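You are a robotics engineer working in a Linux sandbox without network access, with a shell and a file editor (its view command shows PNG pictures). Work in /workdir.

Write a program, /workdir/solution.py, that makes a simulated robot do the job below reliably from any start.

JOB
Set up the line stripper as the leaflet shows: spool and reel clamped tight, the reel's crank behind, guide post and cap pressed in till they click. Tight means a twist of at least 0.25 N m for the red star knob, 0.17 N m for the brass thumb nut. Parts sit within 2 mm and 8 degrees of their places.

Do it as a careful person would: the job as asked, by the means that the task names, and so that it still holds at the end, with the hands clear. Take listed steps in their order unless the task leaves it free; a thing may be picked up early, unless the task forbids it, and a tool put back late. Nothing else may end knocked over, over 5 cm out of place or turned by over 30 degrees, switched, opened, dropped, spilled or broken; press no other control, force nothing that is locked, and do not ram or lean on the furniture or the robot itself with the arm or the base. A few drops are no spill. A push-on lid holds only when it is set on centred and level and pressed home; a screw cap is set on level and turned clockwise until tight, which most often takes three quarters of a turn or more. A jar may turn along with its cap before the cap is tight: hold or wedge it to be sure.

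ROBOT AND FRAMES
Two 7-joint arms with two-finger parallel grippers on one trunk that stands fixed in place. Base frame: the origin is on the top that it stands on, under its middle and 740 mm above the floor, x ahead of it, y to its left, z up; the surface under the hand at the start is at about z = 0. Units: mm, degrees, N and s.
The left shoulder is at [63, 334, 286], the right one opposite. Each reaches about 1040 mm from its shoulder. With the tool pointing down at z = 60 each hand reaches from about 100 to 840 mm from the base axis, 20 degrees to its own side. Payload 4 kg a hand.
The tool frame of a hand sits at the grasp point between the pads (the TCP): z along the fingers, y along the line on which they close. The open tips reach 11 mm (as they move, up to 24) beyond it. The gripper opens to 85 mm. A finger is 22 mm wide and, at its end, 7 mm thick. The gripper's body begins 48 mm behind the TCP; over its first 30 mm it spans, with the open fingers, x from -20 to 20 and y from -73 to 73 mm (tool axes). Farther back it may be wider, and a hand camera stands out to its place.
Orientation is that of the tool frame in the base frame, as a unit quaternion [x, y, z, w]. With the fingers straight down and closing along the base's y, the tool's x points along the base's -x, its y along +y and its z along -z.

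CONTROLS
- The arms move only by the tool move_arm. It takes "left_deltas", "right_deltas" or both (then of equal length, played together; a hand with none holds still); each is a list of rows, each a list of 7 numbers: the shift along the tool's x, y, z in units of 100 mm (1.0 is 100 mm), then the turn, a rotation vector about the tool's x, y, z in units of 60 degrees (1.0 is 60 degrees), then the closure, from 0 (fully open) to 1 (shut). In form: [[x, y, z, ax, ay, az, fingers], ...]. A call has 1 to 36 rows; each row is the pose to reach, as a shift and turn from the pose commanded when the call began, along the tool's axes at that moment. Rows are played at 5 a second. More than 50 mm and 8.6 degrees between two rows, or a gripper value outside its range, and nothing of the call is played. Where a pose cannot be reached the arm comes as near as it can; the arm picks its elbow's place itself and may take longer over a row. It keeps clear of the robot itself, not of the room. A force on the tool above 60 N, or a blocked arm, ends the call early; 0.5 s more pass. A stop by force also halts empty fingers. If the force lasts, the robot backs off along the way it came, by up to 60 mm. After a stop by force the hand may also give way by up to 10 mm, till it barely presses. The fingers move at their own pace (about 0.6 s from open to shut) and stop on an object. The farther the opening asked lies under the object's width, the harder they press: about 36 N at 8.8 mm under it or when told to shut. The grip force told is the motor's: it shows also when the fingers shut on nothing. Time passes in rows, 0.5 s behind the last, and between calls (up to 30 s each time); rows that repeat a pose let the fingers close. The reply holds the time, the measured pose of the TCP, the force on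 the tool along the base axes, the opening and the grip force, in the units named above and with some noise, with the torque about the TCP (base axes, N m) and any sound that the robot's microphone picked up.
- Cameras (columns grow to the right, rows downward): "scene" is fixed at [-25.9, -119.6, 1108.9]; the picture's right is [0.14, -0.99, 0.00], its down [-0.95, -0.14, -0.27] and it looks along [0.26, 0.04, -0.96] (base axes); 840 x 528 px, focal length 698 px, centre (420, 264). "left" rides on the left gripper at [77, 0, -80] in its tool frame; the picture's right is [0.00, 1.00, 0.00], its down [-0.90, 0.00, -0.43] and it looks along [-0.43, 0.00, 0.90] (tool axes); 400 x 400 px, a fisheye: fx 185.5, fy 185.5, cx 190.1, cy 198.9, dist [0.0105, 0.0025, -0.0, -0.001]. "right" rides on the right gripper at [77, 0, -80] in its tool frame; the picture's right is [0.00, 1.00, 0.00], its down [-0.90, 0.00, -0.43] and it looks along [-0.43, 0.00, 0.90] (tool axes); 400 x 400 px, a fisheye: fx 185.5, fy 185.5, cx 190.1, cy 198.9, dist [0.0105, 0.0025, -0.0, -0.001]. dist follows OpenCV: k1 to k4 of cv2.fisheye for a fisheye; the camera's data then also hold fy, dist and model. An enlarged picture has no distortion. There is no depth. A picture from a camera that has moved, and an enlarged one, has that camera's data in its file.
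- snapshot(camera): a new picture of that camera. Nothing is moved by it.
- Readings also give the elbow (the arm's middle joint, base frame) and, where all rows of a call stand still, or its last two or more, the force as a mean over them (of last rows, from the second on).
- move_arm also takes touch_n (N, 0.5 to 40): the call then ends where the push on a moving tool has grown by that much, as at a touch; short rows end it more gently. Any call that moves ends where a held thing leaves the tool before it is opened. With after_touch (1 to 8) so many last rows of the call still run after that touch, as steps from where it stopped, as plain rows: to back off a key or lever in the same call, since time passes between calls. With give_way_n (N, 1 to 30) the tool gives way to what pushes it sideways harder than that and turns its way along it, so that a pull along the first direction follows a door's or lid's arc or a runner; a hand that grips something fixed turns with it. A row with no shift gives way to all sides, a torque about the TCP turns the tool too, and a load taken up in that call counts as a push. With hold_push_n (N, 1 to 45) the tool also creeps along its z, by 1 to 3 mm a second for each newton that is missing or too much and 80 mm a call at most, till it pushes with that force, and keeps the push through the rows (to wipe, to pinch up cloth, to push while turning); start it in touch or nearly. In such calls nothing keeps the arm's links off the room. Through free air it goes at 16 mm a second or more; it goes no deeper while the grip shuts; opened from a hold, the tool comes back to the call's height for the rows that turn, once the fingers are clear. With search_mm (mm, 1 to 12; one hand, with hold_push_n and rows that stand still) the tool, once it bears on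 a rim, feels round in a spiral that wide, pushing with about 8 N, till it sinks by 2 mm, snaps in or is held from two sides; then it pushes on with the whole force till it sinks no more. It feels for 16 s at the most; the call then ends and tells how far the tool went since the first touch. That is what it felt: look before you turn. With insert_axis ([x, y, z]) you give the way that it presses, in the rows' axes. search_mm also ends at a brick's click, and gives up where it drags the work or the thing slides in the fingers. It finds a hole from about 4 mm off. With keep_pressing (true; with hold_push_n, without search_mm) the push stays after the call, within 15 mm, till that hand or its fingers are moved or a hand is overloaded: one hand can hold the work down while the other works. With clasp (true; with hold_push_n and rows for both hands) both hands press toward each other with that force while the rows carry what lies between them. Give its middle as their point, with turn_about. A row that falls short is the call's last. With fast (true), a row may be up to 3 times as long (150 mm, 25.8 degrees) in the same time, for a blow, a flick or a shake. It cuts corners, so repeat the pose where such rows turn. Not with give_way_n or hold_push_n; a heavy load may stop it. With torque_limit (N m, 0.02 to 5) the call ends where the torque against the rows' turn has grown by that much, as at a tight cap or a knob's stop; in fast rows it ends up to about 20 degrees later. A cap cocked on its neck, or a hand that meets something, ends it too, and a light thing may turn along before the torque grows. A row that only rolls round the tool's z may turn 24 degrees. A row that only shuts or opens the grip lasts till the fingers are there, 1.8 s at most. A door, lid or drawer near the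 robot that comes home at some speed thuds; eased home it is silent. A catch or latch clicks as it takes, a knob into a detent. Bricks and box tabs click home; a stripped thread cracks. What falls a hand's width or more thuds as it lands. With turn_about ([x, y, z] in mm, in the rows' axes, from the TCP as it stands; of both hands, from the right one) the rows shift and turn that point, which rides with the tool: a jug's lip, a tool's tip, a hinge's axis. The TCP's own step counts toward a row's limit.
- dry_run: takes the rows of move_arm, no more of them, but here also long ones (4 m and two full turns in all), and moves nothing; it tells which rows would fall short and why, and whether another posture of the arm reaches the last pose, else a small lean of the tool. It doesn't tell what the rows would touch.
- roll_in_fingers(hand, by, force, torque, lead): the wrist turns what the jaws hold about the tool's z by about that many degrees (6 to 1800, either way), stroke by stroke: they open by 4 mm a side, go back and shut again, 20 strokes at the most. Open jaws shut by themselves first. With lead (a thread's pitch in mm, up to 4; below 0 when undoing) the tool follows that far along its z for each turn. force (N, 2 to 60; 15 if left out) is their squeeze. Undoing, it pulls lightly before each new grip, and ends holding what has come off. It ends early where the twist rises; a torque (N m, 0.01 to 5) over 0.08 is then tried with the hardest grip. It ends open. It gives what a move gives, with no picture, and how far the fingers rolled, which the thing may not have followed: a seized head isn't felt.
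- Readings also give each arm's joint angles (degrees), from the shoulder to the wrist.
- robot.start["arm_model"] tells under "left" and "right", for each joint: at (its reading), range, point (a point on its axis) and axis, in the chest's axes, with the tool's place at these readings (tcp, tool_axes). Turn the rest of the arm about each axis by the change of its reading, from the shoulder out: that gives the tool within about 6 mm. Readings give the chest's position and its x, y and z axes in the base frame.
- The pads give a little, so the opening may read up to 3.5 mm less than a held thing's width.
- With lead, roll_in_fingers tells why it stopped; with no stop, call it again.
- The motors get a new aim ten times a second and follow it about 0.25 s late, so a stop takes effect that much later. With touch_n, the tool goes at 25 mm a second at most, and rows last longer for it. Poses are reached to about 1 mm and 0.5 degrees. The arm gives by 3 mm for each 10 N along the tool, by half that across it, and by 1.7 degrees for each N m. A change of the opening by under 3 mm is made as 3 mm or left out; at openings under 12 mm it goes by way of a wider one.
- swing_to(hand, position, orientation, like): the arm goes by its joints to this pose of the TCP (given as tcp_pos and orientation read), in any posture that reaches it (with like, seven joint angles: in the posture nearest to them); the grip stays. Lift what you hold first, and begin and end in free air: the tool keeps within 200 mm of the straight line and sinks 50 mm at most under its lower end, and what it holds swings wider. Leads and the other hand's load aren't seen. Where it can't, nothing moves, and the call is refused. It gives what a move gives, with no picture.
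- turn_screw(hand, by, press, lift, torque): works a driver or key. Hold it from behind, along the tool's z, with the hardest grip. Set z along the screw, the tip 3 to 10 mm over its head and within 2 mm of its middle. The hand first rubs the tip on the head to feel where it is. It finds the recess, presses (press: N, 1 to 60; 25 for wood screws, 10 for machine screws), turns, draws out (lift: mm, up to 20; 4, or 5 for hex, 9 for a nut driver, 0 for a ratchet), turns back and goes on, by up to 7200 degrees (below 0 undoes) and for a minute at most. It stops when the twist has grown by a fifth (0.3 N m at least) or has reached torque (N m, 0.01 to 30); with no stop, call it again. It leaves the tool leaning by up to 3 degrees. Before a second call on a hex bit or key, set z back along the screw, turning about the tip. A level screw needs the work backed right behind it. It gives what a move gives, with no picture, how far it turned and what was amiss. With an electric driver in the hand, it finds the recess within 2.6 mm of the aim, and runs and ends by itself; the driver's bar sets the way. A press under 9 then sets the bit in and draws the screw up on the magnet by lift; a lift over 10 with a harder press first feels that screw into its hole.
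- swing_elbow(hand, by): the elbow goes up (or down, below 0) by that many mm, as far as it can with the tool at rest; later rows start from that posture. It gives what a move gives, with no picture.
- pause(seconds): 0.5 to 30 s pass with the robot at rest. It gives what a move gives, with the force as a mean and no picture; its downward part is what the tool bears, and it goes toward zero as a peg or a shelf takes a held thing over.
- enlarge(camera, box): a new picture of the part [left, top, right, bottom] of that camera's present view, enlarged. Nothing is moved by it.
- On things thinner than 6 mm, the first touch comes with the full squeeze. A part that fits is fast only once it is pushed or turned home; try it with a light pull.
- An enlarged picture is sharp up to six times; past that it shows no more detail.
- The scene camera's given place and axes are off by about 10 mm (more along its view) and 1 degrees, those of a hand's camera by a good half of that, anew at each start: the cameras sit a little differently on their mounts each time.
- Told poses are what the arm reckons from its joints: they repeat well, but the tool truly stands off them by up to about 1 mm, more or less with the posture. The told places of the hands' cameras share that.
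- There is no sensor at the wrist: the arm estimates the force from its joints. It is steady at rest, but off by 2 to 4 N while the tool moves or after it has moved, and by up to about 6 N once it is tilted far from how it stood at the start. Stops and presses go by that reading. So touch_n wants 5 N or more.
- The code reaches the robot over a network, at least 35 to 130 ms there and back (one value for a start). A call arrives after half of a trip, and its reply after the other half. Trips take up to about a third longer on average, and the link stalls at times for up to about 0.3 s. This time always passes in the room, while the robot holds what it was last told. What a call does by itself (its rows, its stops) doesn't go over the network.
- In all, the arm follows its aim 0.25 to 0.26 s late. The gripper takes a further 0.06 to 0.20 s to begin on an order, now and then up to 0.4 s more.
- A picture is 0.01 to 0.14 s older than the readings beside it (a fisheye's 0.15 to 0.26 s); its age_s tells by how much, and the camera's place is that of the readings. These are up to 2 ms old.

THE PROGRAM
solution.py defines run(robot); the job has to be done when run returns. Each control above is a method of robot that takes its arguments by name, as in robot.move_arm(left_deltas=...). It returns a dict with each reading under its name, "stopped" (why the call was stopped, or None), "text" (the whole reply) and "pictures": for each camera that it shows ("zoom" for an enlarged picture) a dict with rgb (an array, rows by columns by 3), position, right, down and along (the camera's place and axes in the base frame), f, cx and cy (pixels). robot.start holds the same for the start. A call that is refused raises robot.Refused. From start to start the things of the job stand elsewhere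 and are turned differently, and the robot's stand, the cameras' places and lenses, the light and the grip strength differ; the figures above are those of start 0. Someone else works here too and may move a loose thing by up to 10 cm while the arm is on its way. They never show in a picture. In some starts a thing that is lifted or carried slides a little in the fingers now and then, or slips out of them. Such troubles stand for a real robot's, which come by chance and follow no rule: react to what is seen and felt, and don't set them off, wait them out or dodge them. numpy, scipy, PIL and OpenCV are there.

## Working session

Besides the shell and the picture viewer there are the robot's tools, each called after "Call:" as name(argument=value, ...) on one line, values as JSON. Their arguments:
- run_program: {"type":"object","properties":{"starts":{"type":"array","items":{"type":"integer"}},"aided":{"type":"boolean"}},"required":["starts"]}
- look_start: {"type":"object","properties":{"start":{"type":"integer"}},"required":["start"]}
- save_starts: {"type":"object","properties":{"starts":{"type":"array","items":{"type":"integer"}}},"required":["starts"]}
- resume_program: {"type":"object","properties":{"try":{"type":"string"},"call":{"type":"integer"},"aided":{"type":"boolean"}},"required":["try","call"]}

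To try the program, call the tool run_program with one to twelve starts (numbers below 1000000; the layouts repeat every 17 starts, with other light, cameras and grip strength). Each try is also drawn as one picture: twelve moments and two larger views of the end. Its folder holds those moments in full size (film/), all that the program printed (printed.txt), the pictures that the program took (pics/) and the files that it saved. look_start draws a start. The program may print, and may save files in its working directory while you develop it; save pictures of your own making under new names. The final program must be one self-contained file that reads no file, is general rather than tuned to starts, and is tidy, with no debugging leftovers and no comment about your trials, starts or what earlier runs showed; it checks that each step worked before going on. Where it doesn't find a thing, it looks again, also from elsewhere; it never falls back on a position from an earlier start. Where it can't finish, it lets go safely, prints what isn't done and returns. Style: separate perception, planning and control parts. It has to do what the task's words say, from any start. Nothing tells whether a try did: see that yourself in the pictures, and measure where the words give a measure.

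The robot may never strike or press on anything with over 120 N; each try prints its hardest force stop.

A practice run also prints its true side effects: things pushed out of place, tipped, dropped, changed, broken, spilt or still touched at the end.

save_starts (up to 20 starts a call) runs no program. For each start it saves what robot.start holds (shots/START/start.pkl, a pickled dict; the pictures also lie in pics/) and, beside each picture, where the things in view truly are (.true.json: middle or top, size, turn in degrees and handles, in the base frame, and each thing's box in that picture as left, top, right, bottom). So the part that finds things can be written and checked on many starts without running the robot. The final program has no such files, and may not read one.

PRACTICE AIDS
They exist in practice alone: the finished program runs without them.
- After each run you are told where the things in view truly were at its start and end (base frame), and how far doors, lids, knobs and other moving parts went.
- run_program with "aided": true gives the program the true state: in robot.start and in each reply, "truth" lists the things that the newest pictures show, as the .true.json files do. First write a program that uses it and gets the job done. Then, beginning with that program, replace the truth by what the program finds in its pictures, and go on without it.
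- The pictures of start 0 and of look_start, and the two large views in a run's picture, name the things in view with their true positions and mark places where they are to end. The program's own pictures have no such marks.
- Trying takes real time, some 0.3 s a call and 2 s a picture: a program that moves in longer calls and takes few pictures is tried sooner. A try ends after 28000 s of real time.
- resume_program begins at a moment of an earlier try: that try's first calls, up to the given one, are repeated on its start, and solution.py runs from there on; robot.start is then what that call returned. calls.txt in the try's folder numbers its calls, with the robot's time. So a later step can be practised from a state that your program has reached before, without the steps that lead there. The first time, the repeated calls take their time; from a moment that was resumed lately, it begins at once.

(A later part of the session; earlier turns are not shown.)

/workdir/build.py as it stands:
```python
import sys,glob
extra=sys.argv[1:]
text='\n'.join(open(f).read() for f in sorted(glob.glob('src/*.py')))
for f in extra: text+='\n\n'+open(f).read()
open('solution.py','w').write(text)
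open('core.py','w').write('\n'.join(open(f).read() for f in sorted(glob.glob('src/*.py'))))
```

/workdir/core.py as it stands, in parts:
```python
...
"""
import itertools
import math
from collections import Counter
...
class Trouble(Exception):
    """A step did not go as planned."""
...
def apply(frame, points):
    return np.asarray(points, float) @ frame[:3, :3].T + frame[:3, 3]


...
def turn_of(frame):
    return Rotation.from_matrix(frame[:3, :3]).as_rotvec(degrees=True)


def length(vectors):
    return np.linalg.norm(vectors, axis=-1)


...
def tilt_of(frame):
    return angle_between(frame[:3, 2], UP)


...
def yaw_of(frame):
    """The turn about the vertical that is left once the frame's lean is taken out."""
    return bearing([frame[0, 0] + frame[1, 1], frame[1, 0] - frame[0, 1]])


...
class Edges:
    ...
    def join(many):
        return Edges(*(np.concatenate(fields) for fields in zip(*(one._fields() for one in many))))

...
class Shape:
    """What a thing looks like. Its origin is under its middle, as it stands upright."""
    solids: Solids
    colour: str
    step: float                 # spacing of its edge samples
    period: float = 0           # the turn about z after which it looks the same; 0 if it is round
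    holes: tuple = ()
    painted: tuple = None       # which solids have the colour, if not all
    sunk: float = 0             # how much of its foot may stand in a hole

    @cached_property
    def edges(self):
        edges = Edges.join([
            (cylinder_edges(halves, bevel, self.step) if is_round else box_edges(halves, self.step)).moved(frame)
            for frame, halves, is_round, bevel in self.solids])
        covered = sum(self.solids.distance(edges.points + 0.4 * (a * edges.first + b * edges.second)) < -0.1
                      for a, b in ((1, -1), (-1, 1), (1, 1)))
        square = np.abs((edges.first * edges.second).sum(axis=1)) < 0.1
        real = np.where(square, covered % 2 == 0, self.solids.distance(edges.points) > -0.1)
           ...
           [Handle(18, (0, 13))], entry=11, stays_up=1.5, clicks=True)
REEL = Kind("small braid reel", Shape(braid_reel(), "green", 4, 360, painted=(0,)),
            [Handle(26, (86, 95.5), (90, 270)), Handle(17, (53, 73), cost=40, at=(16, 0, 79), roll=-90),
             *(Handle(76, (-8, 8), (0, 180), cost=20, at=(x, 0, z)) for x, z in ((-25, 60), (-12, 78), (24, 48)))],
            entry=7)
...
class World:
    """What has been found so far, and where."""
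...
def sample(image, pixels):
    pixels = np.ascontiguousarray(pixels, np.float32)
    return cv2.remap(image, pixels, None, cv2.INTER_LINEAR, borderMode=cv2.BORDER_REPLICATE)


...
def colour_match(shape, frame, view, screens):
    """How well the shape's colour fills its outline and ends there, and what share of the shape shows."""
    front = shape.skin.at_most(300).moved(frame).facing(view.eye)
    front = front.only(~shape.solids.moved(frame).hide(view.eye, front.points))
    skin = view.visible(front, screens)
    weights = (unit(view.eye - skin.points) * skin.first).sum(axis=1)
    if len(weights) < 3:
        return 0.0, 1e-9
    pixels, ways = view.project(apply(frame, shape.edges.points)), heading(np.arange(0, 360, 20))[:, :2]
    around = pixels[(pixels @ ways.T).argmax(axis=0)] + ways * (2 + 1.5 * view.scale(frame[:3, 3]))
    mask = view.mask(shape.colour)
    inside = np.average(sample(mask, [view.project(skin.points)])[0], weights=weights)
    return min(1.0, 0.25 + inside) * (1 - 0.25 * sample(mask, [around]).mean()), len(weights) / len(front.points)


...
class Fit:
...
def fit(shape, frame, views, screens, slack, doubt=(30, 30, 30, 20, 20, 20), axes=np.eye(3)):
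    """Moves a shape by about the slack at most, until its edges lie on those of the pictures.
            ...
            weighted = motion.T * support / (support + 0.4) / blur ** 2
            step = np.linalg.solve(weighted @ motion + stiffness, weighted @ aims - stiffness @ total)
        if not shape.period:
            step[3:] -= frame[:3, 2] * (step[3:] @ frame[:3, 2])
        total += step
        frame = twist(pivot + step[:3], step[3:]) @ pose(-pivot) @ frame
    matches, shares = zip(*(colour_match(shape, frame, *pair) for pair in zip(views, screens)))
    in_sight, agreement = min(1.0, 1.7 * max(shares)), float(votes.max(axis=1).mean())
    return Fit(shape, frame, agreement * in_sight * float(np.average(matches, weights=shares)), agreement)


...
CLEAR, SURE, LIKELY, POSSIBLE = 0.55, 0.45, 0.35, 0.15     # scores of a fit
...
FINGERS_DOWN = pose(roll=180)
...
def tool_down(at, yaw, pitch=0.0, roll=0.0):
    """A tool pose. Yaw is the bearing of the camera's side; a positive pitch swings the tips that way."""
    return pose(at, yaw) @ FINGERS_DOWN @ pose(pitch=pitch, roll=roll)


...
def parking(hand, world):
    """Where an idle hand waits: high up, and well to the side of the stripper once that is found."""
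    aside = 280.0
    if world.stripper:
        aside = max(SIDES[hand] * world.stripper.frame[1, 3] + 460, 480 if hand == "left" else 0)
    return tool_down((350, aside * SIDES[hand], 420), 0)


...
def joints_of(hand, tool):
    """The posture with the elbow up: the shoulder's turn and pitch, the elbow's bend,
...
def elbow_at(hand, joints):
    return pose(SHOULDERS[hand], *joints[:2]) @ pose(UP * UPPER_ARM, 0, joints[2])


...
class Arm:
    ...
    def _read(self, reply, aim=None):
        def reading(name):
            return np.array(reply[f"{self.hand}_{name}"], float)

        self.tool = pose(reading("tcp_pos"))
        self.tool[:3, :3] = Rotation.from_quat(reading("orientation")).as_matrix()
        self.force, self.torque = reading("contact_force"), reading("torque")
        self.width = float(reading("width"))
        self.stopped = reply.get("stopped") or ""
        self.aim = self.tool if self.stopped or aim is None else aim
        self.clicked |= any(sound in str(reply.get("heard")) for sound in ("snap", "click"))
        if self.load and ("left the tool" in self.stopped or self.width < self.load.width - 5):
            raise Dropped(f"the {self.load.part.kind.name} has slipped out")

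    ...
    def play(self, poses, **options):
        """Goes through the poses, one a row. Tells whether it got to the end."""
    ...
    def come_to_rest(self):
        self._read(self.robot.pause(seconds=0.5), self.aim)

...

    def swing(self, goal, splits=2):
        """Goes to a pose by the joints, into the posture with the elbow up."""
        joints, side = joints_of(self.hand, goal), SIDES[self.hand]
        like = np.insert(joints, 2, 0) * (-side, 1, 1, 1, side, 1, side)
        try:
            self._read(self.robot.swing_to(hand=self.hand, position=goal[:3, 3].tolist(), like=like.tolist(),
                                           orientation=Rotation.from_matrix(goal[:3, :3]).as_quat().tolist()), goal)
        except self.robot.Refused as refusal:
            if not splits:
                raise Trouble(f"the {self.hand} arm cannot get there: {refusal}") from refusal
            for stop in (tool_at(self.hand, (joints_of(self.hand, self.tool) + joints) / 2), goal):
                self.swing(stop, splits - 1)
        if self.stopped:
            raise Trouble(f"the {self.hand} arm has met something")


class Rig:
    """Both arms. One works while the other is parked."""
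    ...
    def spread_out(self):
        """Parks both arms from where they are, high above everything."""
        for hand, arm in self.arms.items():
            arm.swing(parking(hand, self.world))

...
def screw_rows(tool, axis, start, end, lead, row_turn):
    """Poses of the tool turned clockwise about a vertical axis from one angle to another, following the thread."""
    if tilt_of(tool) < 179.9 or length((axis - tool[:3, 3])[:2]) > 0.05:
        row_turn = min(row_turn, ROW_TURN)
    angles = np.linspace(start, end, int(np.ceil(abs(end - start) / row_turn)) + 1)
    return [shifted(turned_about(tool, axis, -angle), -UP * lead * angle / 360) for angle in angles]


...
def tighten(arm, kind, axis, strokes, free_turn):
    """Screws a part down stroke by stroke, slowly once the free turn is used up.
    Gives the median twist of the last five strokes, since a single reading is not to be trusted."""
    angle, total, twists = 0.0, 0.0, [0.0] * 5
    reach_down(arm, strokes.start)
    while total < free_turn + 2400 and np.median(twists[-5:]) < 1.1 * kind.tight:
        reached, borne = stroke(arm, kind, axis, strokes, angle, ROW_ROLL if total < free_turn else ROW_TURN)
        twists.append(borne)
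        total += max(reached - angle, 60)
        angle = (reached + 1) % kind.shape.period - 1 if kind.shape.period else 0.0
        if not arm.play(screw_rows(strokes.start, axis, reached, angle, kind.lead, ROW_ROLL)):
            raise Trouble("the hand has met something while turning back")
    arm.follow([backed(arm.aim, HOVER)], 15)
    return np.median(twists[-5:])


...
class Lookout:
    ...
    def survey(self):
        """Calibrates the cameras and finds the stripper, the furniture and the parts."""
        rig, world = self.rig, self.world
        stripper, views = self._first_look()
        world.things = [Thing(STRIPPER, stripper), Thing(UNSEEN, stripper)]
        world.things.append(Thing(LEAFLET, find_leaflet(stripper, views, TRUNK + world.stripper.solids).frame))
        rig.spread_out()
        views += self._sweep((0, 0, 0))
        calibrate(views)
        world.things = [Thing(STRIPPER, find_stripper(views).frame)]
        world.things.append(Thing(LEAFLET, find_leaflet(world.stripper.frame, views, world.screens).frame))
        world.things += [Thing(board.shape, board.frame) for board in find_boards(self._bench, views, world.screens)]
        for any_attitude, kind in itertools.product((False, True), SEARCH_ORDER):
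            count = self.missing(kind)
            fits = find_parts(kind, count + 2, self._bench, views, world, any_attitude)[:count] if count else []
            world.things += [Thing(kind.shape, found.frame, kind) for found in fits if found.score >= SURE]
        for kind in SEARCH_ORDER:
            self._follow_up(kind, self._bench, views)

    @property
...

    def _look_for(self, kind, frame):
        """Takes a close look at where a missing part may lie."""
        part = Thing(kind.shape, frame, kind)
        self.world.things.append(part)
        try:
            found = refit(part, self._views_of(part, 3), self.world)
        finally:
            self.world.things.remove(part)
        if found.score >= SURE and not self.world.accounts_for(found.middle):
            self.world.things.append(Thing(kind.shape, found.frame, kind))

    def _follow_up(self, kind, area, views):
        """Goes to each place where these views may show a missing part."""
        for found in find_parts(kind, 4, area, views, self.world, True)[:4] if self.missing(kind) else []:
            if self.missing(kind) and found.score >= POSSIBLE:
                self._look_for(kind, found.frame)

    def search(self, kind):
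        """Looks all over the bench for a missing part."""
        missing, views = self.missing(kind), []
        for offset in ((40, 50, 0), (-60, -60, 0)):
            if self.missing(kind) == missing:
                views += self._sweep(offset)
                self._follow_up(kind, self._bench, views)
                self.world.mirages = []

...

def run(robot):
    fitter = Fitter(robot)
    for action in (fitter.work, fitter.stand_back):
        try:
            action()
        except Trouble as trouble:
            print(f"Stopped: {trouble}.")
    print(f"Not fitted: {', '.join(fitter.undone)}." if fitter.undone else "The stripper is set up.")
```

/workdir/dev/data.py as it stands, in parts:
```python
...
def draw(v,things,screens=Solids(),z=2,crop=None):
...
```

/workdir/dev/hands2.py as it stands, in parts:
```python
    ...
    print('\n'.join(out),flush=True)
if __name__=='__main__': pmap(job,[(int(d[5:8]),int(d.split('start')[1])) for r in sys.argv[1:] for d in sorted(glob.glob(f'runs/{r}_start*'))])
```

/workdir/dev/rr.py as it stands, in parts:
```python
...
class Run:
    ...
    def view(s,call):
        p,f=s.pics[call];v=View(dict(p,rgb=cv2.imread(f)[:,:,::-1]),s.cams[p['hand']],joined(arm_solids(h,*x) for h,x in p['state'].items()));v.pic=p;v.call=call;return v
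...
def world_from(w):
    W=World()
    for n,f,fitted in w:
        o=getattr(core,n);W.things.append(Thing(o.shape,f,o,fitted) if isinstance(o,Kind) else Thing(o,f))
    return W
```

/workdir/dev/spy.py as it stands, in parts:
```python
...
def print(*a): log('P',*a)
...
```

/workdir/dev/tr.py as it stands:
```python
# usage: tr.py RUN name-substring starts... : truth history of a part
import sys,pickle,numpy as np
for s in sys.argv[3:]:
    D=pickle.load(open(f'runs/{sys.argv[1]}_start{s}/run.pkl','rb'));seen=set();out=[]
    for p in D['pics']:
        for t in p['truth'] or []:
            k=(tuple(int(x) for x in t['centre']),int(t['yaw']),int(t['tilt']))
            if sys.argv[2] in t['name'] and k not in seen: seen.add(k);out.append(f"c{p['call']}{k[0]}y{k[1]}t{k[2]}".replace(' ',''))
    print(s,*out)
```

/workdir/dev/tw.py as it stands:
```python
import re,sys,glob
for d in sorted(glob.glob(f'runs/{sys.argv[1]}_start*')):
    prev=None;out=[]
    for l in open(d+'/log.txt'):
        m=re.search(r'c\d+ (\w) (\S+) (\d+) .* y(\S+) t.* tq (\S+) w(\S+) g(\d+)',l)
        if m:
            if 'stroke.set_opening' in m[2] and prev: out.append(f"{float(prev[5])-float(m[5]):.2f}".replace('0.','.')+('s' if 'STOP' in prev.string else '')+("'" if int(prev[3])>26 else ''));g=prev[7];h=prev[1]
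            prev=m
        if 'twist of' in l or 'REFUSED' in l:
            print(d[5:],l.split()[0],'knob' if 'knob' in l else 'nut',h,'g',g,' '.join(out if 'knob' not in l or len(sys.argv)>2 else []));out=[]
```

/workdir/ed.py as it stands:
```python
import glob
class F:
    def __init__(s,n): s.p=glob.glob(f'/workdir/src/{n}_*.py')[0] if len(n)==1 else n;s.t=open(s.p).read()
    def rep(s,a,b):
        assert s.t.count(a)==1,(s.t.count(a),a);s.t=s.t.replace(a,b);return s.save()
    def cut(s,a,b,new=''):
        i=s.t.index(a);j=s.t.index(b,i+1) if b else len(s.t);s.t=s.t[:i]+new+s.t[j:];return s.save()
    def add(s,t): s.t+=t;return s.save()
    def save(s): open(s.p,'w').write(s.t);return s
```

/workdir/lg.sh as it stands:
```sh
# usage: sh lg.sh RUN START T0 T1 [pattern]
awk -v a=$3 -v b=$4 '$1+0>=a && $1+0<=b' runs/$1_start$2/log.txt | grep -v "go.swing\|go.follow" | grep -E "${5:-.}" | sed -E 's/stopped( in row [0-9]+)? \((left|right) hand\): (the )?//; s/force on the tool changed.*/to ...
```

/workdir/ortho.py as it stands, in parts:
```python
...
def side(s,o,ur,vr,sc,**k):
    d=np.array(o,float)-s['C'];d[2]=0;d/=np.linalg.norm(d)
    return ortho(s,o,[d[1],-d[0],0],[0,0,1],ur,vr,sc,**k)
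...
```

```bash
cd /workdir && python3 dev/tw.py 023 | grep -v knob; sh lg.sh 023 58 1925 1975 | cut -c1-150 | head -24;  sh lg.sh 023 58 2208 2262 | cut -c1-170; grep -h "^222[0-3] .*swing" runs/023_start58/log.txt | cut -c1-220
```

```text
023_start52 1923 nut r g 31 -.04 .02 .03 .05 .03 .01 .08 .02 .00 .02 .03 .17 .29 .35 .17 .14 .08 .12 .32 .27 .25
023_start52 2153 nut l g 31 .00 .07 .06 -.07 .00 .01 .04 .12 .08 -.05 -.10 .20 .19 .20
023_start53 2799 nut l g 33 
023_start53 2801 nut l g 33 
023_start53 2802 nut l g 33 
023_start53 4036 nut r g 34 -.04 .00 -.06 -.07 .08 -.09 .02 .01 .05 -.06 -.05 .28 .37 .30
023_start54 2149 nut r g 39 -.02 .02 -.06 .02 .01 .02 .01 .05 -.11 .01 .05 .17 .31 .31 .22
023_start54 2450 nut l g 39 -.01 -.06 -.10 -.09 -.06 -.02 -.01 -.13 -.01 .04 -.13 .08 .23 .16 .09 .17 .33 .18 .28 .47
023_start55 1200 nut r g 36 
023_start55 2118 nut l g 36 .07 -.10 .16 -.02 -.11 -.05 .11 .00 .04 -.04 .00 .21 .06 .17 .08 .30 .16 .19 .12 .18 .33 .22
023_start55 2395 nut r g 36 -.04 .04 .05 .03 .03 .05 .03 .03 .02 .06 .02 .04 .04 .06 .06 .04 .36 .46 .18 .33
023_start58 2220 nut r g 33 .02 .07 .02 -.01 .01 .01 .03 .00 .00 .02 .02 .19 -.03 .33 .12 .14 .10 .19 .21 .05 .14 -.01 .22
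023_start58 2330 nut l g 33 .08 .13 .21 .28 .22
023_start58 2559 nut l g 32 .00 .04 .05 -.01 .03 -.08 .07 .06 -.03 .03 .08 .33 .30 .29
023_start60 660 nut l g 32 
023_start60 1987 nut r g 38 .01 .00 -.09 .04 .05 .00 .02 .01 .02 .03 .03 .16 .12 .09 .11 .23 .20 .06 .12 .10 .09 .07
023_start60 2074 nut r g 39 .24 .13 .28 .27
023_start60 2325 nut l g 39 .00 .03 -.01 -.05 -.04 -.04 .00 -.06 .02 .02 .02 .14 .27 .14 .24 .21
023_start63 572 nut l g 39 
023_start63 1706 nut r g 34 
023_start63 1952 nut l g 35 -.02 .10 .21 .10 -.02 -.11 .00 -.10 .11 .10 -.02 .25 .28 .24
023_start63 2304 nut r g 34 -.15 .05 .04 -.07 .06 -.03 -.09 .01 .01 -.02 -.04 .21 -.03 .06 .03 .04 .02 .26 .25 .44
023_start65 1881 nut l g 35 -.02 -.01 .01 .04 .02 -.01 .05 .02 -.02 .00 .01 .16 .29 .46 .23
023_start65 2158 nut l g 36 .05 .01 .01 .06 -.10 -.06 -.08 -.08 -.10 -.04 -.03 .06 .30 .22 .24
1934 c893 r go.come_to_rest 0 [260.5 -126.4 96.3] y-89.9 t10.0 f [-0 -0 2] tq 0.17 w24.8 g33 q3 -10 
1934 H nut d [0 -0.2 -0.1] [-0 -0 0] s 0.76 at [261.1 -123 74.3] truth [261 -123 74] y-160.0 t0 894
1934 R nut 2 -6.24 9.07
1935 c895 r _put.follow 3 [260.8 -126.6 85.8] y-89.9 t10.0 f [1 -3 4] tq 0.12 w24.8 g33 q3 -11 
1938 c896 r lower.feel 18 [259.9 -126.5 73.5] y-89.9 t10.0 f [-1 -2 4] tq 0.23 w24.8 g32 q3 -12 STOP touch
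1940 c897 r let_go.set_opening 2 [260.5 -127 73.4] y-89.9 t10.0 f [-1 -2 3] tq 0.20 w31.1 g0 q3 -12 
1944 c900 r go.come_to_rest 0 [262.6 -136.4 169.1] y-79.8 t0.2 f [0 -1 2] tq 0.01 w31.4 g0 q3 -0 
1951 c903 r go.come_to_rest 0 [308.7 -105.3 157.5] y20.1 t20.0 f [-2 -0 3] tq 0.18 w31.4 g0 q3 -2 
1951 F nut [260.3 -123.2 51.1] y-29.9 t0.0 s 0.69 truth [260 -123 51] y-162.0 t0 [901, 904]
1951 T strokes ('right', '[260.8 -123.3 67.1] y135.1 t0.0', 180)
1954 c905 r _screw.set_opening 1 [308.6 -105.3 157.5] y20.1 t20.0 f [-2 -0 3] tq 0.21 w31.4 g0 q3 -2 
1960 c907 r go.come_to_rest 0 [260.9 -123.4 122.4] y135.0 t0.1 f [1 0 2] tq 0.03 w31.4 g0 q3 -3 
1965 c908 r reach_down.feel 21 [260.8 -123.7 66.8] y135.0 t0.0 f [-1 0 5] tq 0.12 w31.1 g0 q3 -2 
1969 c909 r tighten.stroke 10 [259 -122.3 66.5] y-44.9 t0.3 f [-4 -1 6] tq 0.08 w24.8 g32 q3 60 
1970 c910 r stroke.set_opening 1 [258.9 -122.3 66.4] y-44.9 t0.4 f [-1 -2 3] tq 0.06 w31.1 g0 q3 60 
1973 c911 r _screw.tighten 9 [261.2 -122.9 67.1] y135.1 t0.1 f [0 -2 3] tq 0.11 w31.1 g0 q3 -12 
2213 c977 r tighten.stroke 25 [260.9 -123.6 65.5] y-44.8 t0.2 f [-2 -2 1] tq 0.34 w24.8 g33 q3 -83 
2215 c978 r stroke.set_opening 1 [261.4 -123.1 66.4] y-44.8 t0.2 f [0 0 2] tq 0.12 w30.7 g0 q3 -83 
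2218 c979 r _screw.tighten 9 [261 -123.4 67.1] y135.3 t0.1 f [0 0 2] tq 0.12 w30.7 g0 q3 -103 
2220 c980 r tighten.follow 5 [260.8 -123.1 122.1] y135.1 t0.0 f [-0 0 2] tq 0.10 w30.7 g0 q3 -110 
2220 P The nut has taken a twist of 0.14 N m.
2223 P A view is left out: the right arm has met something.
2234 c986 r go.come_to_rest 0 [349.5 -560.7 420.3] y0.1 t0.2 f [0 1 2] tq 0.13 w32.6 g0 q3 2 
2240 c989 r go.come_to_rest 0 [349.5 -560.7 420.2] y0.1 t0.2 f [0 1 2] tq 0.13 w32.6 g0 q3 2 
2244 c992 r go.come_to_rest 0 [349.5 -560.7 420.2] y0.1 t0.2 f [0 1 2] tq 0.12 w32.6 g0 q3 2 
2244 F nut [260.8 -123.1 45.2] y135.1 t0.0 s 0.71 truth [260 -123 45] y-180.0 t0 [990, 993]
2246 c995 r go.come_to_rest 0 [349.5 -560.7 420.2] y0.1 t0.2 f [0 1 2] tq 0.11 w32.6 g0 q3 2 
2251 c998 r go.come_to_rest 0 [349.5 -560.7 420.2] y0.1 t0.2 f [0 1 2] tq 0.10 w32.6 g0 q3 2 
2251 F nut [260.7 -123.4 45.1] y135.1 t0.0 s 0.76 truth [260 -123 45] y-180.0 t0 [996, 999]
2251 T strokes ('left', '[260.8 -123.3 67.1] y30.1 t0.0', 180)
2253 c1000 l _screw.set_opening 1 [253.6 -134.6 162.3] y-120.2 t0.3 f [3 3 3] tq -0.12 w31.1 g0 q3 0 
2262 c1002 r go.come_to_rest 0 [349.5 -560.7 420.2] y0.1 t0.2 f [0 1 2] tq 0.11 w32.6 g0 q3 2 
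2223 c981 r go.swing 0 [207.6 -167.1 102.8] y160.4 t25.0 f [-8. -3. 3.] tq 0.28 w30.3 g0 q3 -66 STOP stopped (right hand): the arm was blocked
```

```bash
cd /workdir && python3 dev/tr.py 023 "foot clamp" 55 | cut -c1-900; sh lg.sh 023 55 2134 2511 '^[0-9]+ (F|T|P|R)|squeeze' | cut -c1-150 | head -16; sh lg.sh 023 55 2340 2396 | cut -c1-130 | head -12; for d in runs/02[23]_start*; do echo -n "$d: "; awk '/_screw.tighten/{for(i=1;i<=NF;i++)if($i=="q3")q=$(i+1);n++} /tighten.stroke/{for(i=1;i<=NF;i++)if($i=="q3"){e=$(i+1); if(e*e>m*m)m=e}} /twist of/{printf "%d/%d(%d) ",q,m,n;n=0;m=0} END{print ""}' $d/log.txt; done
```

```text
55 c5(382,-511,15)y-88t0 c5(368,-594,15)y-10t0 c740(382,-511,15)y-87t0 c771(382,-511,15)y-87t1 c778(260,-222,72)y-90t1 c785(260,-222,33)y-90t0 c801(369,-594,15)y-10t0 c805(260,-386,71)y-90t0 c812(260,-386,33)y-90t0 c1028(260,-387,33)y-85t0
2134 F nut [259.6 -222.6 44.6] y30.0 t0.0 s 0.66 truth [260 -223 45] y30.0 t0 [925, 928]
2134 P The nut is fitted.
2150 F nut [305.5 -698.2 7] y-0.0 t0.0 s 0.72 truth [306 -699 7] y72.0 t0 [934, 937]
2150 T nut 2s right 19 o39.0 [304.1 -697.8 27.3] y-15.0 t5.0 -> [258.7 -385.5 72.3] y-29.9 t5.0
2172 R nut 2 -0.07 8.00
2185 F nut [259.9 -386.5 51.4] y-14.9 t0.0 s 0.76 truth [260 -387 51] y52.0 t0 [955, 958]
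2185 T strokes ('right', '[262.9 -383.3 68.6] y45.1 t10.0', 120)
2395 P The nut has taken a twist of 0.33 N m.
2402 F nut [259.9 -386.6 45.3] y45.5 t0.0 s 0.73 truth [260 -387 45] y52.0 t0 [1028, 1031]
2402 P The nut is fitted.
2433 T clamp 1s right 43 o36.0 [260 -411.1 54.9] y-89.9 t10.0 -> [260 -411.1 54.9] y-89.9 t10.0
2445 c1051 r squeeze.set_opening 4 [261.4 -411 55.4] y-89.3 t10.1 f [3 -2 -0] tq 0.20 w23.1 g36 q3 -4 
2446 c1052 r squeeze.set_opening 2 [260.4 -411.3 55.2] y-90.0 t10.0 f [-1 -3 -1] tq -0.13 w35.6 g0 q3 -3 
2448 c1053 r squeeze.follow 5 [259.8 -420.9 109.3] y-90.0 t10.0 f [0 -2 -0] tq -0.06 w35.6 g0 q3 2 
2458 T clamp 1s right 43 o36.0 [260 -411.1 54.9] y-89.9 t10.0 -> [260 -411.1 54.9] y-89.9 t10.0
2473 c1064 r squeeze.set_opening 4 [261.1 -411.4 55.3] y-89.1 t10.0 f [3 -2 1] tq 0.11 w22.8 g36 q3 -3 
2342 c1008 r _screw.tighten 16 [262.5 -382.3 67.8] y45.2 t9.9 f [-0 -2 -1] tq -0.05 w31.6 g0 q3 -3 
2346 c1009 r tighten.stroke 17 [261 -392.5 67.7] y-74.9 t9.7 f [-0 -6 4] tq -0.07 w24.4 g36 q3 11 
2348 c1010 r stroke.set_opening 1 [261 -392.5 67.7] y-74.9 t9.7 f [2 0 0] tq -0.11 w31.6 g0 q3 11 
2352 c1011 r _screw.tighten 16 [263 -382.9 67.9] y44.9 t9.8 f [0 -3 -2] tq -0.11 w31.6 g0 q3 -3 
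2357 c1012 r tighten.stroke 17 [260.3 -389.5 67] y-74.4 t10.2 f [-3 -2 0] tq 0.31 w24.8 g36 q3 11 
2358 c1013 r stroke.set_opening 1 [261.6 -389.6 66.9] y-74.9 t10.2 f [0 -2 0] tq -0.05 w31.6 g0 q3 11 
2362 c1014 r _screw.tighten 16 [263.1 -382.2 68.5] y45.4 t10.1 f [-0 -3 -0] tq -0.10 w31.6 g0 q3 -3 
2368 c1015 r tighten.stroke 17 [260.2 -389.9 66.9] y-74.7 t9.9 f [-4 -2 1] tq 0.32 w24.8 g36 q3 11 
2369 c1016 r stroke.set_opening 1 [261.5 -389.7 66.6] y-75.1 t9.9 f [1 -2 0] tq -0.14 w31.6 g0 q3 11 
2373 c1017 r _screw.tighten 16 [263.3 -382.4 68] y45.1 t10.0 f [1 -2 -1] tq -0.19 w31.6 g0 q3 -3 
2377 c1018 r tighten.stroke 17 [264.6 -387.4 67.2] y-4.0 t9.5 f [1 -1 -1] tq -0.11 w24.4 g35 q3 3 STOP torque grew by the amount a
2378 c1019 r tighten.stroke 3 [264.6 -387.8 67.2] y-7.3 t10.1 f [1 -5 0] tq 0.07 w24.8 g36 q3 3 
runs/022_start34: 107/108(14) -93/-88(15) -22/50(15) 
runs/022_start40: -3/-3(14) -89/-66(21) 62/-66(14) 
runs/022_start42: 105/107(14) 74/66(14) -28/50(14) 
runs/022_start44: -9/-11(14) -83/-78(14) 70/-71(15) 
runs/022_start45: -9/-12(14) 97/72(16) -35/73(14) 
runs/022_start47: -101/-102(21) 54/-67(16) 57/55(16) 
runs/023_start52: -10/-12(14) -92/-85(21) 70/-71(14) 
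runs/023_start53: 107/109(14) -88/-79(14) 
runs/023_start54: 98/101(15) -87/67(15) 83/68(20) 
runs/023_start55: -109/-112(14) 85/-69(22) -4/18(20) 
runs/023_start58: 102/104(14) -103/-84(23) 72/68(5) 70/63(14) 
runs/023_start60: 101/103(14) -98/-75(22) -30/51(4) 71/-61(16) 
runs/023_start63: -100/-101(14) 76/72(14) 0/19(20) 
runs/023_start65: -10/-12(14) 97/76(15) 70/-71(15) 
```

```bash
cd /workdir && sh lg.sh 023 53 1290 1760 '^[0-9]+ (F|T|P|S|C|H)|lift' | cut -c1-160 | head -20
```

```text
1300 F reel [567.4 -356.1 58.8] y121.8 t0.0 s 0.43 truth [568 -356 59] y123.0 t0 [587, 594]
1300 T reel 0s right 15 o40.0 [582.9 -346.5 116.8] y-148.2 t0.0 -> [260.5 -105.3 128.8] y0.0 t0.0
1331 C True [567 -356.8 58.8] y122.9 t0.0
1338 H reel d [0.4 -0.3 -0.6] [-0 0.1 -0] s 0.52 at [566.7 -357.1 59.5] truth [568 -356 59] y123.0 t0 601
1341 c602 r lift.feel 10 [582.4 -347 141.8] y-146.9 t0.2 f [0 1 -5] tq 0.03 w25.9 g34 q3 2 
1345 P DROP [524 -244 205]
1348 P Trying again: the reel has slipped out.
1372 S reel 22s [496 -296 69] 0.12
1415 F reel [521.7 -225.8 293] y-119.2 t136.5 s 0.04 truth [509 -301 44] y-154.0 t56 [627, 630, 633]
1479 S reel 25s [509 -302 44] 0.49
1536 F reel [510.5 -301.1 45.4] y-151.6 t55.8 s 0.31 truth [509 -301 44] y-154.0 t56 [672, 675, 680]
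1596 P detour 0s 3
1605 S reel 23s [509 -302 44] 0.53
1605 P detour 0s 5
1656 F reel [508.9 -301.6 43.5] y-151.8 t56.4 s 0.38 truth [509 -301 44] y-154.0 t56 [726, 729, 732]
1704 S reel 0s
1743 P detour 0s 2
1748 S reel 0s
1748 P Trying again: no reel is to be seen.
```

```bash
cd /workdir && cat > tmp/t.py <<'EOF'
from dev.rr import *
R=Run(23,53);ims=[]
for c in (672,726):
    e=[e for e in R.ev('refit') if c in e[3]][0];k=KINDS[e[1]];W=world_from(e[4]);V=[R.view(c) for c in e[3]]
    f=fit(k.shape,e[2],V,W.screens,4);print(f.score,f.agreement,[np.round(colour_match(k.shape,f.frame,v,W.screens+v.screen),2) for v in V],[round(fit(k.shape,f.frame,[v],W.screens,2).agreement,2) for v in V])
    ims+=[draw(v,[(k.shape,f.frame)],W.screens,crop=400) for v in V]
save(ims,3)
print({h:(c.correction[:3,3],turn_of(c.correction)) for h,c in R.cams.items()})
EOF
./py tmp/t.py; grep -h "F small" runs/023*/log.txt | awk '{for(i=1;i<=NF;i++)if($i=="s")printf "%s/%s ",$(i-1),$(i+1)}'
```

```text
0.30879411837224247 0.4940705896426233 [array([0., 0.]), array([1., 1.]), array([0.25, 1. ])] [0.66, 0.59, 0.6]
0.38195747360719906 0.4325657172743663 [array([1., 1.]), array([0.96, 1. ]), array([0.69, 1. ])] [0.53, 0.59, 0.62]
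{'left': (array([-0.7 , -1.18, 5.4 ]), array([0.25, 0.08, 0.2 ])), 'right': (array([-9.47, -2.11, -5.45]), array([-0.74, -0.22, 0.08]))}
t0.0/0.60 t0.0/0.49 t0.0/0.50 t0.0/0.49 t0.0/0.43 t136.5/0.04 t55.8/0.31 t56.4/0.38 t56.3/0.32 t56.3/0.37 t56.3/0.33 t56.2/0.38 t56.2/0.30 t56.2/0.37 t55.9/0.35 t56.4/0.37 t56.2/0.33 t56.0/0.38 t56.0/0.32 t56.4/0.41 t56.2/0.33 t56.2/0.37 t55.9/0.40 t56.5/0.36 t0.0/0.54 t0.0/0.51 t0.0/0.53 t0.0/0.49 t0.0/0.53 t56.2/0.50 t56.2/0.52 t0.0/0.49 t0.0/0.59 t0.0/0.53 t0.0/0.52 t0.0/0.52 t0.0/0.54 t0.0/0.49 t0.0/0.51 t0.0/0.52 t0.0/0.52 t0.0/0.55 t0.0/0.52 t0.0/0.53 t0.0/0.57 t0.0/0.42 t0.0/0.47 t0.0/0.47 t0.0/0.57 
```

View /workdir/tmp/a.png

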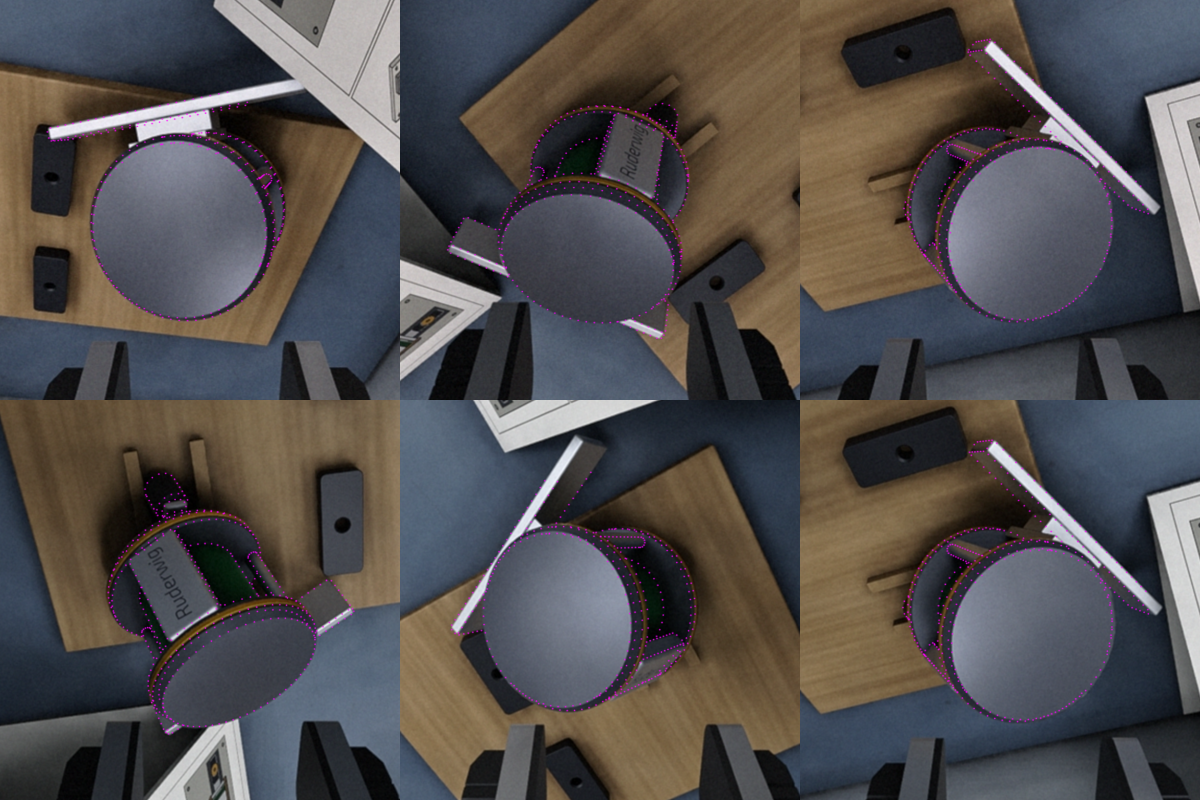

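```bash
cd /workdir && cat > dev/scores.py <<'EOF'
from dev.rr import *
from collections import defaultdict
D=defaultdict(list)
for d in sorted(sum((glob.glob(f'runs/{r}_start*') for r in sys.argv[1:]),[])):
    R=Run(int(d[5:8]),int(d.split('start')[1]))
    for e in R.ev('refit'):
        k=KINDS[e[1]]
        if not e[3]: continue
        m=apply(e[5],k.shape.middle);T=[t for c in e[3] for t in R.pics[c][0]['truth'] or [] if t['name']==e[1] and length(t['centre']-m)<6]
        D[e[1].split()[-1],len(e[3]),bool(T)].append(e[6])
for n in sorted({k[0] for k in D}):
    f=lambda v:' '.join('%.2f'%x for x in v).replace('0.','.')
    print(n,'| 2v low',f(sorted(D[n,2,True])[:4]),'| 3v',f(sorted(D[n,3,True])[:6]),'| false',f(sorted(D[n,2,False]+D[n,3,False])[::-1][:5]))
EOF
./py dev/scores.py 021 022 023; grep -h REFUSED runs/023_start{55,60,63}/log.txt | cut -c1-260; sh lg.sh 023 54 1209 1460 '^[0-9]+ (F|P|H|C)' | cut -c1-120 | grep -v ' H '
```

```text
cap | 2v low .55 .57 .59 .61 | 3v .59 .66 | false 
clamp | 2v low .27 .45 .46 .46 | 3v .31 .39 .46 .56 .57 .68 | false .02
disc | 2v low .61 .63 .66 .67 | 3v .50 .65 .66 .67 .70 .79 | false .63 .58
knob | 2v low .53 .54 .58 .59 | 3v .48 .65 .67 .69 .70 .70 | false .72 .72 .04 .03
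nut | 2v low .51 .55 .57 .57 | 3v .54 .60 .66 .68 .70 | false .67 .59
plate | 2v low .47 .49 .51 .54 | 3v .52 .56 .72 .73 .76 | false .17
post | 2v low .49 .51 .53 .54 | 3v .51 .57 .57 .57 .57 .59 | false .35 .31 .27 .22 .20
reel | 2v low .43 .47 .48 .48 | 3v .30 .31 .32 .32 .33 .33 | false .04
roller | 2v low .59 .60 .60 .61 | 3v .61 .66 .67 .74 .74 | false .27 .17 .11
spool | 2v low .46 .49 .50 .51 | 3v .50 .62 .63 .63 .63 .65 | false .59 .05
1200 !REFUSED 559 swing_to it found no way there; nothing moved {'hand': 'right', 'position': [335.18822448865296, -246.34455063761257, 77.5835045400369], 'like': [-30.305692956383865, 39.67302548805106, 0.0, 143.18024643026666, -77.49819863142463, 44.31404406
660 !REFUSED 311 swing_to it found no way there; nothing moved {'hand': 'left', 'position': [243.98368844339325, 306.326147566193, 88.90652728695446], 'like': [-30.982597736752204, 42.83982111135484, 0.0, 124.91149870324736, -25.162624202843666, 60.91965007424
572 !REFUSED 260 swing_to it found no way there; nothing moved {'hand': 'left', 'position': [454.23746306916223, -4.418334147783725, 168.26945483798625], 'like': [14.130430847944677, 45.36068711308375, 0.0, 87.75227426562613, -50.26966203379335, 73.35812247271
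1706 !REFUSED 780 swing_to it found no way there; nothing moved {'hand': 'left', 'position': [133.74979645989868, -409.60093709900474, 126.078496828715], 'like': [71.46922877571373, 67.68465225723473, 0.0, 33.218647615279735, -33.382738808434794, 75.8505135819
1209 F roller [330.7 0.6 101.8] y0.0 t0.0 s 0.72 truth [330 1 101] y65.0 t0 [560, 563]
1209 P The roller is fitted.
1218 F cap [445.7 -167.5 7.5] y-2.9 t180.0 s 0.64 truth [445 -167 8] y130.0 t180 [566, 569]
1269 C True [445.6 -167.4 7.5] y-0.4 t180.0
1306 F cap [340.2 -170.5 21] y43.9 t90.0 s 0.59 truth [340 -171 21] y-150.0 t90 [596, 599]
1345 C True [340.5 -170.8 21] y44.0 t90.0
1385 F cap [341.3 -93.8 19.5] y29.9 t0.0 s 0.66 truth [341 -94 20] y-109.0 t0 [624, 627]
1413 C True [341.5 -94.1 19.5] y29.9 t0.0
1444 F cap [330.6 0.5 120.9] y30.0 t0.0 s 0.71 truth [330 0 121] y-109.0 t0 [650, 653]
1460 P The cap is fitted.
```

```bash
cd /workdir && cat > tmp/t.py <<'EOF'
from dev.rr import *
for d in sorted(glob.glob('runs/02[123]_start*')):
    R=Run(int(d[5:8]),int(d.split('start')[1]))
    for e in R.ev('refit'):
        k=KINDS[e[1]]
        if not e[3]: continue
        m=apply(e[5],k.shape.middle);T=[t for c in e[3] for t in R.pics[c][0]['truth'] or [] if t['name']==e[1]]
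        t=min(T,key=lambda t:length(t['centre']-m)) if T else None;ok=t and length(t['centre']-m)<6
        if not ok and e[6]>.25 or ok and e[6]<.47 and k is not REEL: print(d[5:],e[1].split()[-1],e[3],m.round(),'t%.0f s%.2f'%(tilt_of(e[5]),e[6]),t and (t['centre'],t['tilt']))
EOF
./py tmp/t.py
```

```text
021_start17 roller [124, 128, 131] [473. 23. 15.] t90 s0.27 ([486.0, 23.0, 15.0], 90)
021_start26 clamp [602, 605] [ 260. -286. 33.] t0 s0.27 ([260.0, -286.0, 33.0], 0)
021_start26 clamp [621, 624, 627] [ 261. -287. 33.] t0 s0.31 ([260.0, -286.0, 33.0], 0)
021_start26 clamp [630, 633, 641] [ 260. -286. 33.] t0 s0.39 ([260.0, -286.0, 33.0], 0)
021_start26 clamp [681, 684, 690] [ 260. -285. 33.] t0 s0.46 ([260.0, -286.0, 33.0], 0)
022_start34 spool [162, 165] [484. 353. 40.] t180 s0.59 ([484.0, 352.0, 50.0], 0)
022_start40 clamp [464, 467] [ 326. -231. 15.] t0 s0.46 ([326.0, -230.0, 15.0], 0)
023_start52 clamp [664, 667] [260. 77. 33.] t0 s0.45 ([260.0, 77.0, 33.0], 0)
023_start53 clamp [1874, 1877] [ 429. -321. 15.] t0 s0.46 ([429.0, -320.0, 15.0], 0)
023_start54 post [468, 471, 474] [500. -64. 17.] t90 s0.35 ([418.0, 36.0, 65.0], 1)
023_start54 post [477, 480, 484] [ 511. -181. 64.] t153 s0.27 ([418.0, 36.0, 65.0], 1)
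023_start55 disc [259, 263, 267] [ 66. 170. 5.] t0 s0.58 None
023_start55 disc [270, 274] [ 65. 170. 5.] t0 s0.63 None
023_start58 spool [267, 270] [133. 32. 52.] t90 s0.46 ([133.0, 32.0, 52.0], 90)
023_start63 knob [234, 237, 240] [181. 209. 8.] t180 s0.72 None
023_start63 knob [243, 246] [181. 209. 8.] t180 s0.72 None
023_start63 nut [553, 556, 560] [ 187. -295. 7.] t180 s0.59 None
023_start63 nut [563, 566] [ 187. -295. 7.] t180 s0.67 None
023_start65 post [454, 457, 460] [557. 291. 9.] t90 s0.31 ([380.0, 167.0, 53.0], 0)
```

```bash
cd /workdir && cat > tmp/e.py <<'EOF'
from ed import F
F('a').rep('''    sunk: float = 0             # how much of its foot may stand in a hole
''','''    sunk: float = 0             # how much of its foot may stand in a hole
    telling: float = 1          # how much more a match tells than one of a plain shape
''')
F('b').rep('"green", 4, 360, painted=(0,))','"green", 4, 360, painted=(0,), telling=1.35)')
F('d').rep('''    return min(1.0, 0.25 + inside) * (1 - 0.25 * sample(mask, [around]).mean()), len(weights) / len(front.points)
''','''    match = min(1.0, 0.25 + inside) * (1 - 0.25 * sample(mask, [around]).mean())
    return match, len(weights) / max(len(front.points), 20)
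''').rep('''    return Fit(shape, frame, agreement * in_sight * float(np.average(matches, weights=shares)), agreement)
''','''    score = shape.telling * agreement * in_sight * float(np.average(matches, weights=shares))
    return Fit(shape, frame, score, agreement)
''')
F('h').rep('def _look_for(self, kind, frame):','def _look_for(self, kind, frame, least=SURE):').rep('if found.score >= SURE and not self.world.accounts_for','if found.score >= least and not self.world.accounts_for').rep('def _follow_up(self, kind, area, views):','def _follow_up(self, kind, area, views, least=SURE):').rep('self._look_for(kind, found.frame)','self._look_for(kind, found.frame, least)').rep('''        for offset in ((40, 50, 0), (-60, -60, 0)):''','''        for offset, least in (((40, 50, 0), SURE), ((-60, -60, 0), LIKELY)):''').rep('''                self._follow_up(kind, self._bench, views)
                self.world.mirages''','''                self._follow_up(kind, self._bench, views, least)
                self.world.mirages''')
F('g').rep('''        self.width = float(reading("width"))
''','''        self.width, self.elbow = float(reading("width")), reading("elbow")
''').rep('''    def swing(self, goal, splits=2):''','''    def raise_elbow(self):
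        """Rows that roll the hand let the elbow wander to the side. This brings it back to the top."""
        sunk = elbow_at(self.hand, joints_of(self.hand, self.tool))[2, 3] - self.elbow[2]
        if sunk > 15:
            with contextlib.suppress(self.robot.Refused):
                self._read(self.robot.swing_elbow(hand=self.hand, by=float(sunk)), self.aim)

    def swing(self, goal, splits=2):''').rep('''            raise Trouble("the hand has met something while turning back")
''','''            raise Trouble("the hand has met something while turning back")
        arm.raise_elbow()
''')
F('a').rep('import itertools\n','import contextlib\nimport itertools\n')
open('dev/elbow.py','w').write('''
def run(robot):
    np.set_printoptions(precision=1,suppress=True)
    rig=Rig(robot,World());rig.spread_out();L=open('log.txt','w')
    for hand,T in (('right',tool_down((260,-123,230),135)),('left',tool_down((285,155,250),60))):
        arm=rig.arms[hand];arm.swing(T);arm.come_to_rest()
        def show(tag):
            r=robot.pause(seconds=0.5)
            print(tag,round(r['clock'],1),arm.tool[:3,3],'%.1f'%yaw_of(arm.tool@FINGERS_DOWN),'q3',r[hand+'_joint angles'][2],arm.elbow,elbow_at(hand,joints_of(hand,arm.tool))[:3,3],arm.stopped,file=L,flush=True)
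        show('start')
        for i in range(7):
            arm.play(screw_rows(T,T[:3,3],0,180,1,23 if i<4 else 8));arm.play(screw_rows(T,T[:3,3],180,0,1,23));show('back')
            e=arm.elbow;arm.raise_elbow()
            if e is not arm.elbow: show('raised')
        try: print(robot.swing_elbow(hand=hand,by=200.0)['text'][:150],file=L)
        except robot.Refused as e: print('REFUSED',e,file=L)
        arm.come_to_rest();show('over')
        arm.swing(parking(hand,rig.world))
''')
EOF
PYTHONPATH=. python3 tmp/e.py; python3 build.py dev/elbow.py
```

```text
(no output)
```

Call:
run_program(starts=[0], aided=true)

```text
start 0: the program ran to its end; ended at 192 s after 66 calls; force stops 0; side effects: none; picture: runs/024_start0/film.png
truly, at the start (base frame, mm): silver drive plate middle [293.0, 362.0, 15.0], turned 67.0 degrees; cream take-up spool middle [484.0, 352.0, 50.0], turned 150.0 degrees; black clamp disc middle [194.0, 123.0, 14.0], turned -134.0 degrees; brass guide roller middle [486.0, 23.0, 15.0], turned -91.0 degrees; small braid reel middle [347.0, -375.0, 59.0], turned -67.0 degrees; black foot clamp middle [240.0, -390.0, 15.0], turned -67.0 degrees; black foot clamp middle [277.0, -478.0, 15.0], turned -67.0 degrees; red star knob middle [421.0, 203.0, 8.0], turned 5.0 degrees; steel guide post middle [437.0, 68.0, 65.0], turned -93.0 degrees; blue roller cap middle [432.0, -140.0, 8.0], turned -44.0 degrees; brass thumb nut middle [443.0, -234.0, 7.0], turned 128.0 degrees; brass thumb nut middle [369.0, -486.0, 17.0], turned 43.0 degrees; leaflet middle [594.0, 0.0, 133.0], turned -90.0 degrees; parts board middle [297.0, -418.0, 8.0], turned -67.0 degrees; parts board middle [433.0, -2.0, 15.0], turned -93.0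 degrees
truly, at the end (base frame, mm): silver drive plate middle [293.0, 362.0, 15.0], turned 67.0 degrees; cream take-up spool middle [484.0, 352.0, 50.0], turned 150.0 degrees; black clamp disc middle [194.0, 123.0, 14.0], turned -134.0 degrees; brass guide roller middle [486.0, 23.0, 15.0], turned -91.0 degrees; small braid reel middle [347.0, -375.0, 59.0], turned -67.0 degrees; black foot clamp middle [240.0, -390.0, 15.0], turned -67.0 degrees; black foot clamp middle [277.0, -478.0, 15.0], turned -67.0 degrees; red star knob middle [421.0, 203.0, 8.0], turned 5.0 degrees; steel guide post middle [437.0, 68.0, 65.0], turned -93.0 degrees; blue roller cap middle [432.0, -140.0, 8.0], turned -44.0 degrees; brass thumb nut middle [443.0, -234.0, 7.0], turned 128.0 degrees; brass thumb nut middle [369.0, -486.0, 17.0], turned 43.0 degrees; parts board middle [391.0, 398.0, 5.0], turned -84.0 degrees; parts board middle [297.0, -418.0, 8.0], turned -67.0 degrees
```

```bash
cd /workdir && cat runs/024_start0/log.txt | sed 's/  */ /g'
```

```text
start 25.2 [ 260.3 -122.7 229.9] 135.0 q3 -6.1 [ 80. -320. 706.1] [ 75.2 -314.3 706.4] 
back 33.5 [ 260. -122.7 230.1] 135.3 q3 4.1 [ 77.9 -317.1 705.9] [ 75.5 -313.9 706.4] 
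back 41.7 [ 259.9 -123.2 229.8] 135.1 q3 13.8 [ 75.2 -316.1 705.9] [ 74.8 -314.6 706.5] 
back 50.1 [ 260.1 -122.9 230.1] 135.4 q3 11.7 [ 76.1 -315.9 706. ] [ 75.1 -314.3 706.4] 
back 58.4 [ 260.5 -123.1 230.6] 135.2 q3 13.5 [ 76. -315.1 706. ] [ 75.2 -314.4 706.4] 
back 68.6 [ 260.2 -122.6 229.6] 135.1 q3 -87.8 [ 205.1 -401. 675.1] [ 75.1 -314.3 706.4] 
raised 71.5 [ 260. -122.9 229.9] 135.1 q3 -64.5 [ 117.8 -352.1 701.9] [ 75.1 -314.3 706.4] 
back 81.2 [ 260.3 -122.5 229.8] 135.3 q3 -104.6 [ 338.1 -422.9 587.9] [ 75.3 -314.2 706.4] 
raised 85.1 [ 260.2 -122.7 229.7] 135.0 q3 -64.0 [ 117.9 -351. 702.1] [ 75.2 -314.1 706.4] 
back 94.9 [ 259.7 -123. 230.5] 135.3 q3 -103.6 [ 326.8 -426. 597.1] [ 74.7 -314.9 706.5] 
raised 98.7 [ 259.8 -123.2 230. ] 135.0 q3 -65.2 [ 118.9 -353.1 701.9] [ 75. -314.5 706.4] 
clock: 99.6
left_tcp_pos: [350.0, 279.8, 419.6]
left_orientation: [1.0, -0.002, 0.001, 0.001]
left_contact_force: [0.5, -1.5, -1.5]
left_torque: [0.25
over 101.9 [ 259.8 -123.1 229.9] 135.0 q3 -65.2 [ 119.9 -352.8 702.1] [ 75.3 -314.2 706.4] 
start 114.6 [285.5 154.9 249.8] 60.1 q3 -9.3 [ 71.1 329.9 706. ] [ 67. 324.5 706.9] 
back 123.8 [284.8 155.3 249.7] 60.3 q3 -11.4 [ 69. 332.2 707.1] [ 65.4 325.8 706.9] 
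back 132.9 [284.7 155.3 250.2] 60.3 q3 -12.9 [ 70. 332. 706.9] [ 65.5 325.8 706.9] 
back 142.2 [284.8 155.3 250.2] 60.0 q3 -14.2 [ 69.2 331.9 707.1] [ 65. 326.1 707. ] 
back 151.4 [285.1 155.4 250. ] 60.1 q3 -14.9 [ 69.9 332.2 707. ] [ 65.8 325.4 706.9] 
back 162.0 [284.7 154.7 249.6] 60.0 q3 -15.6 [ 70. 331.9 707.1] [ 65.8 325.5 706.9] 
back 172.6 [284.8 155.2 249.6] 60.3 q3 -16.1 [ 69.9 332.2 707. ] [ 65.9 325.5 706.9] 
back 183.3 [284.6 155.1 249.5] 60.1 q3 -16.3 [ 69.9 331.8 707.1] [ 65.6 325.6 706.9] 
clock: 184.2
left_tcp_pos: [284.6, 155.1, 249.5]
left_orientation: [0.866, 0.501, 0.0, 0.001]
left_contact_force: [1.0, -0.7, -0.1]
left_torque: [0.12
over 186.5 [284.6 155.2 249.5] 60.1 q3 -16.3 [ 69.9 331.8 707.1] [ 65.6 325.7 706.9] 
```

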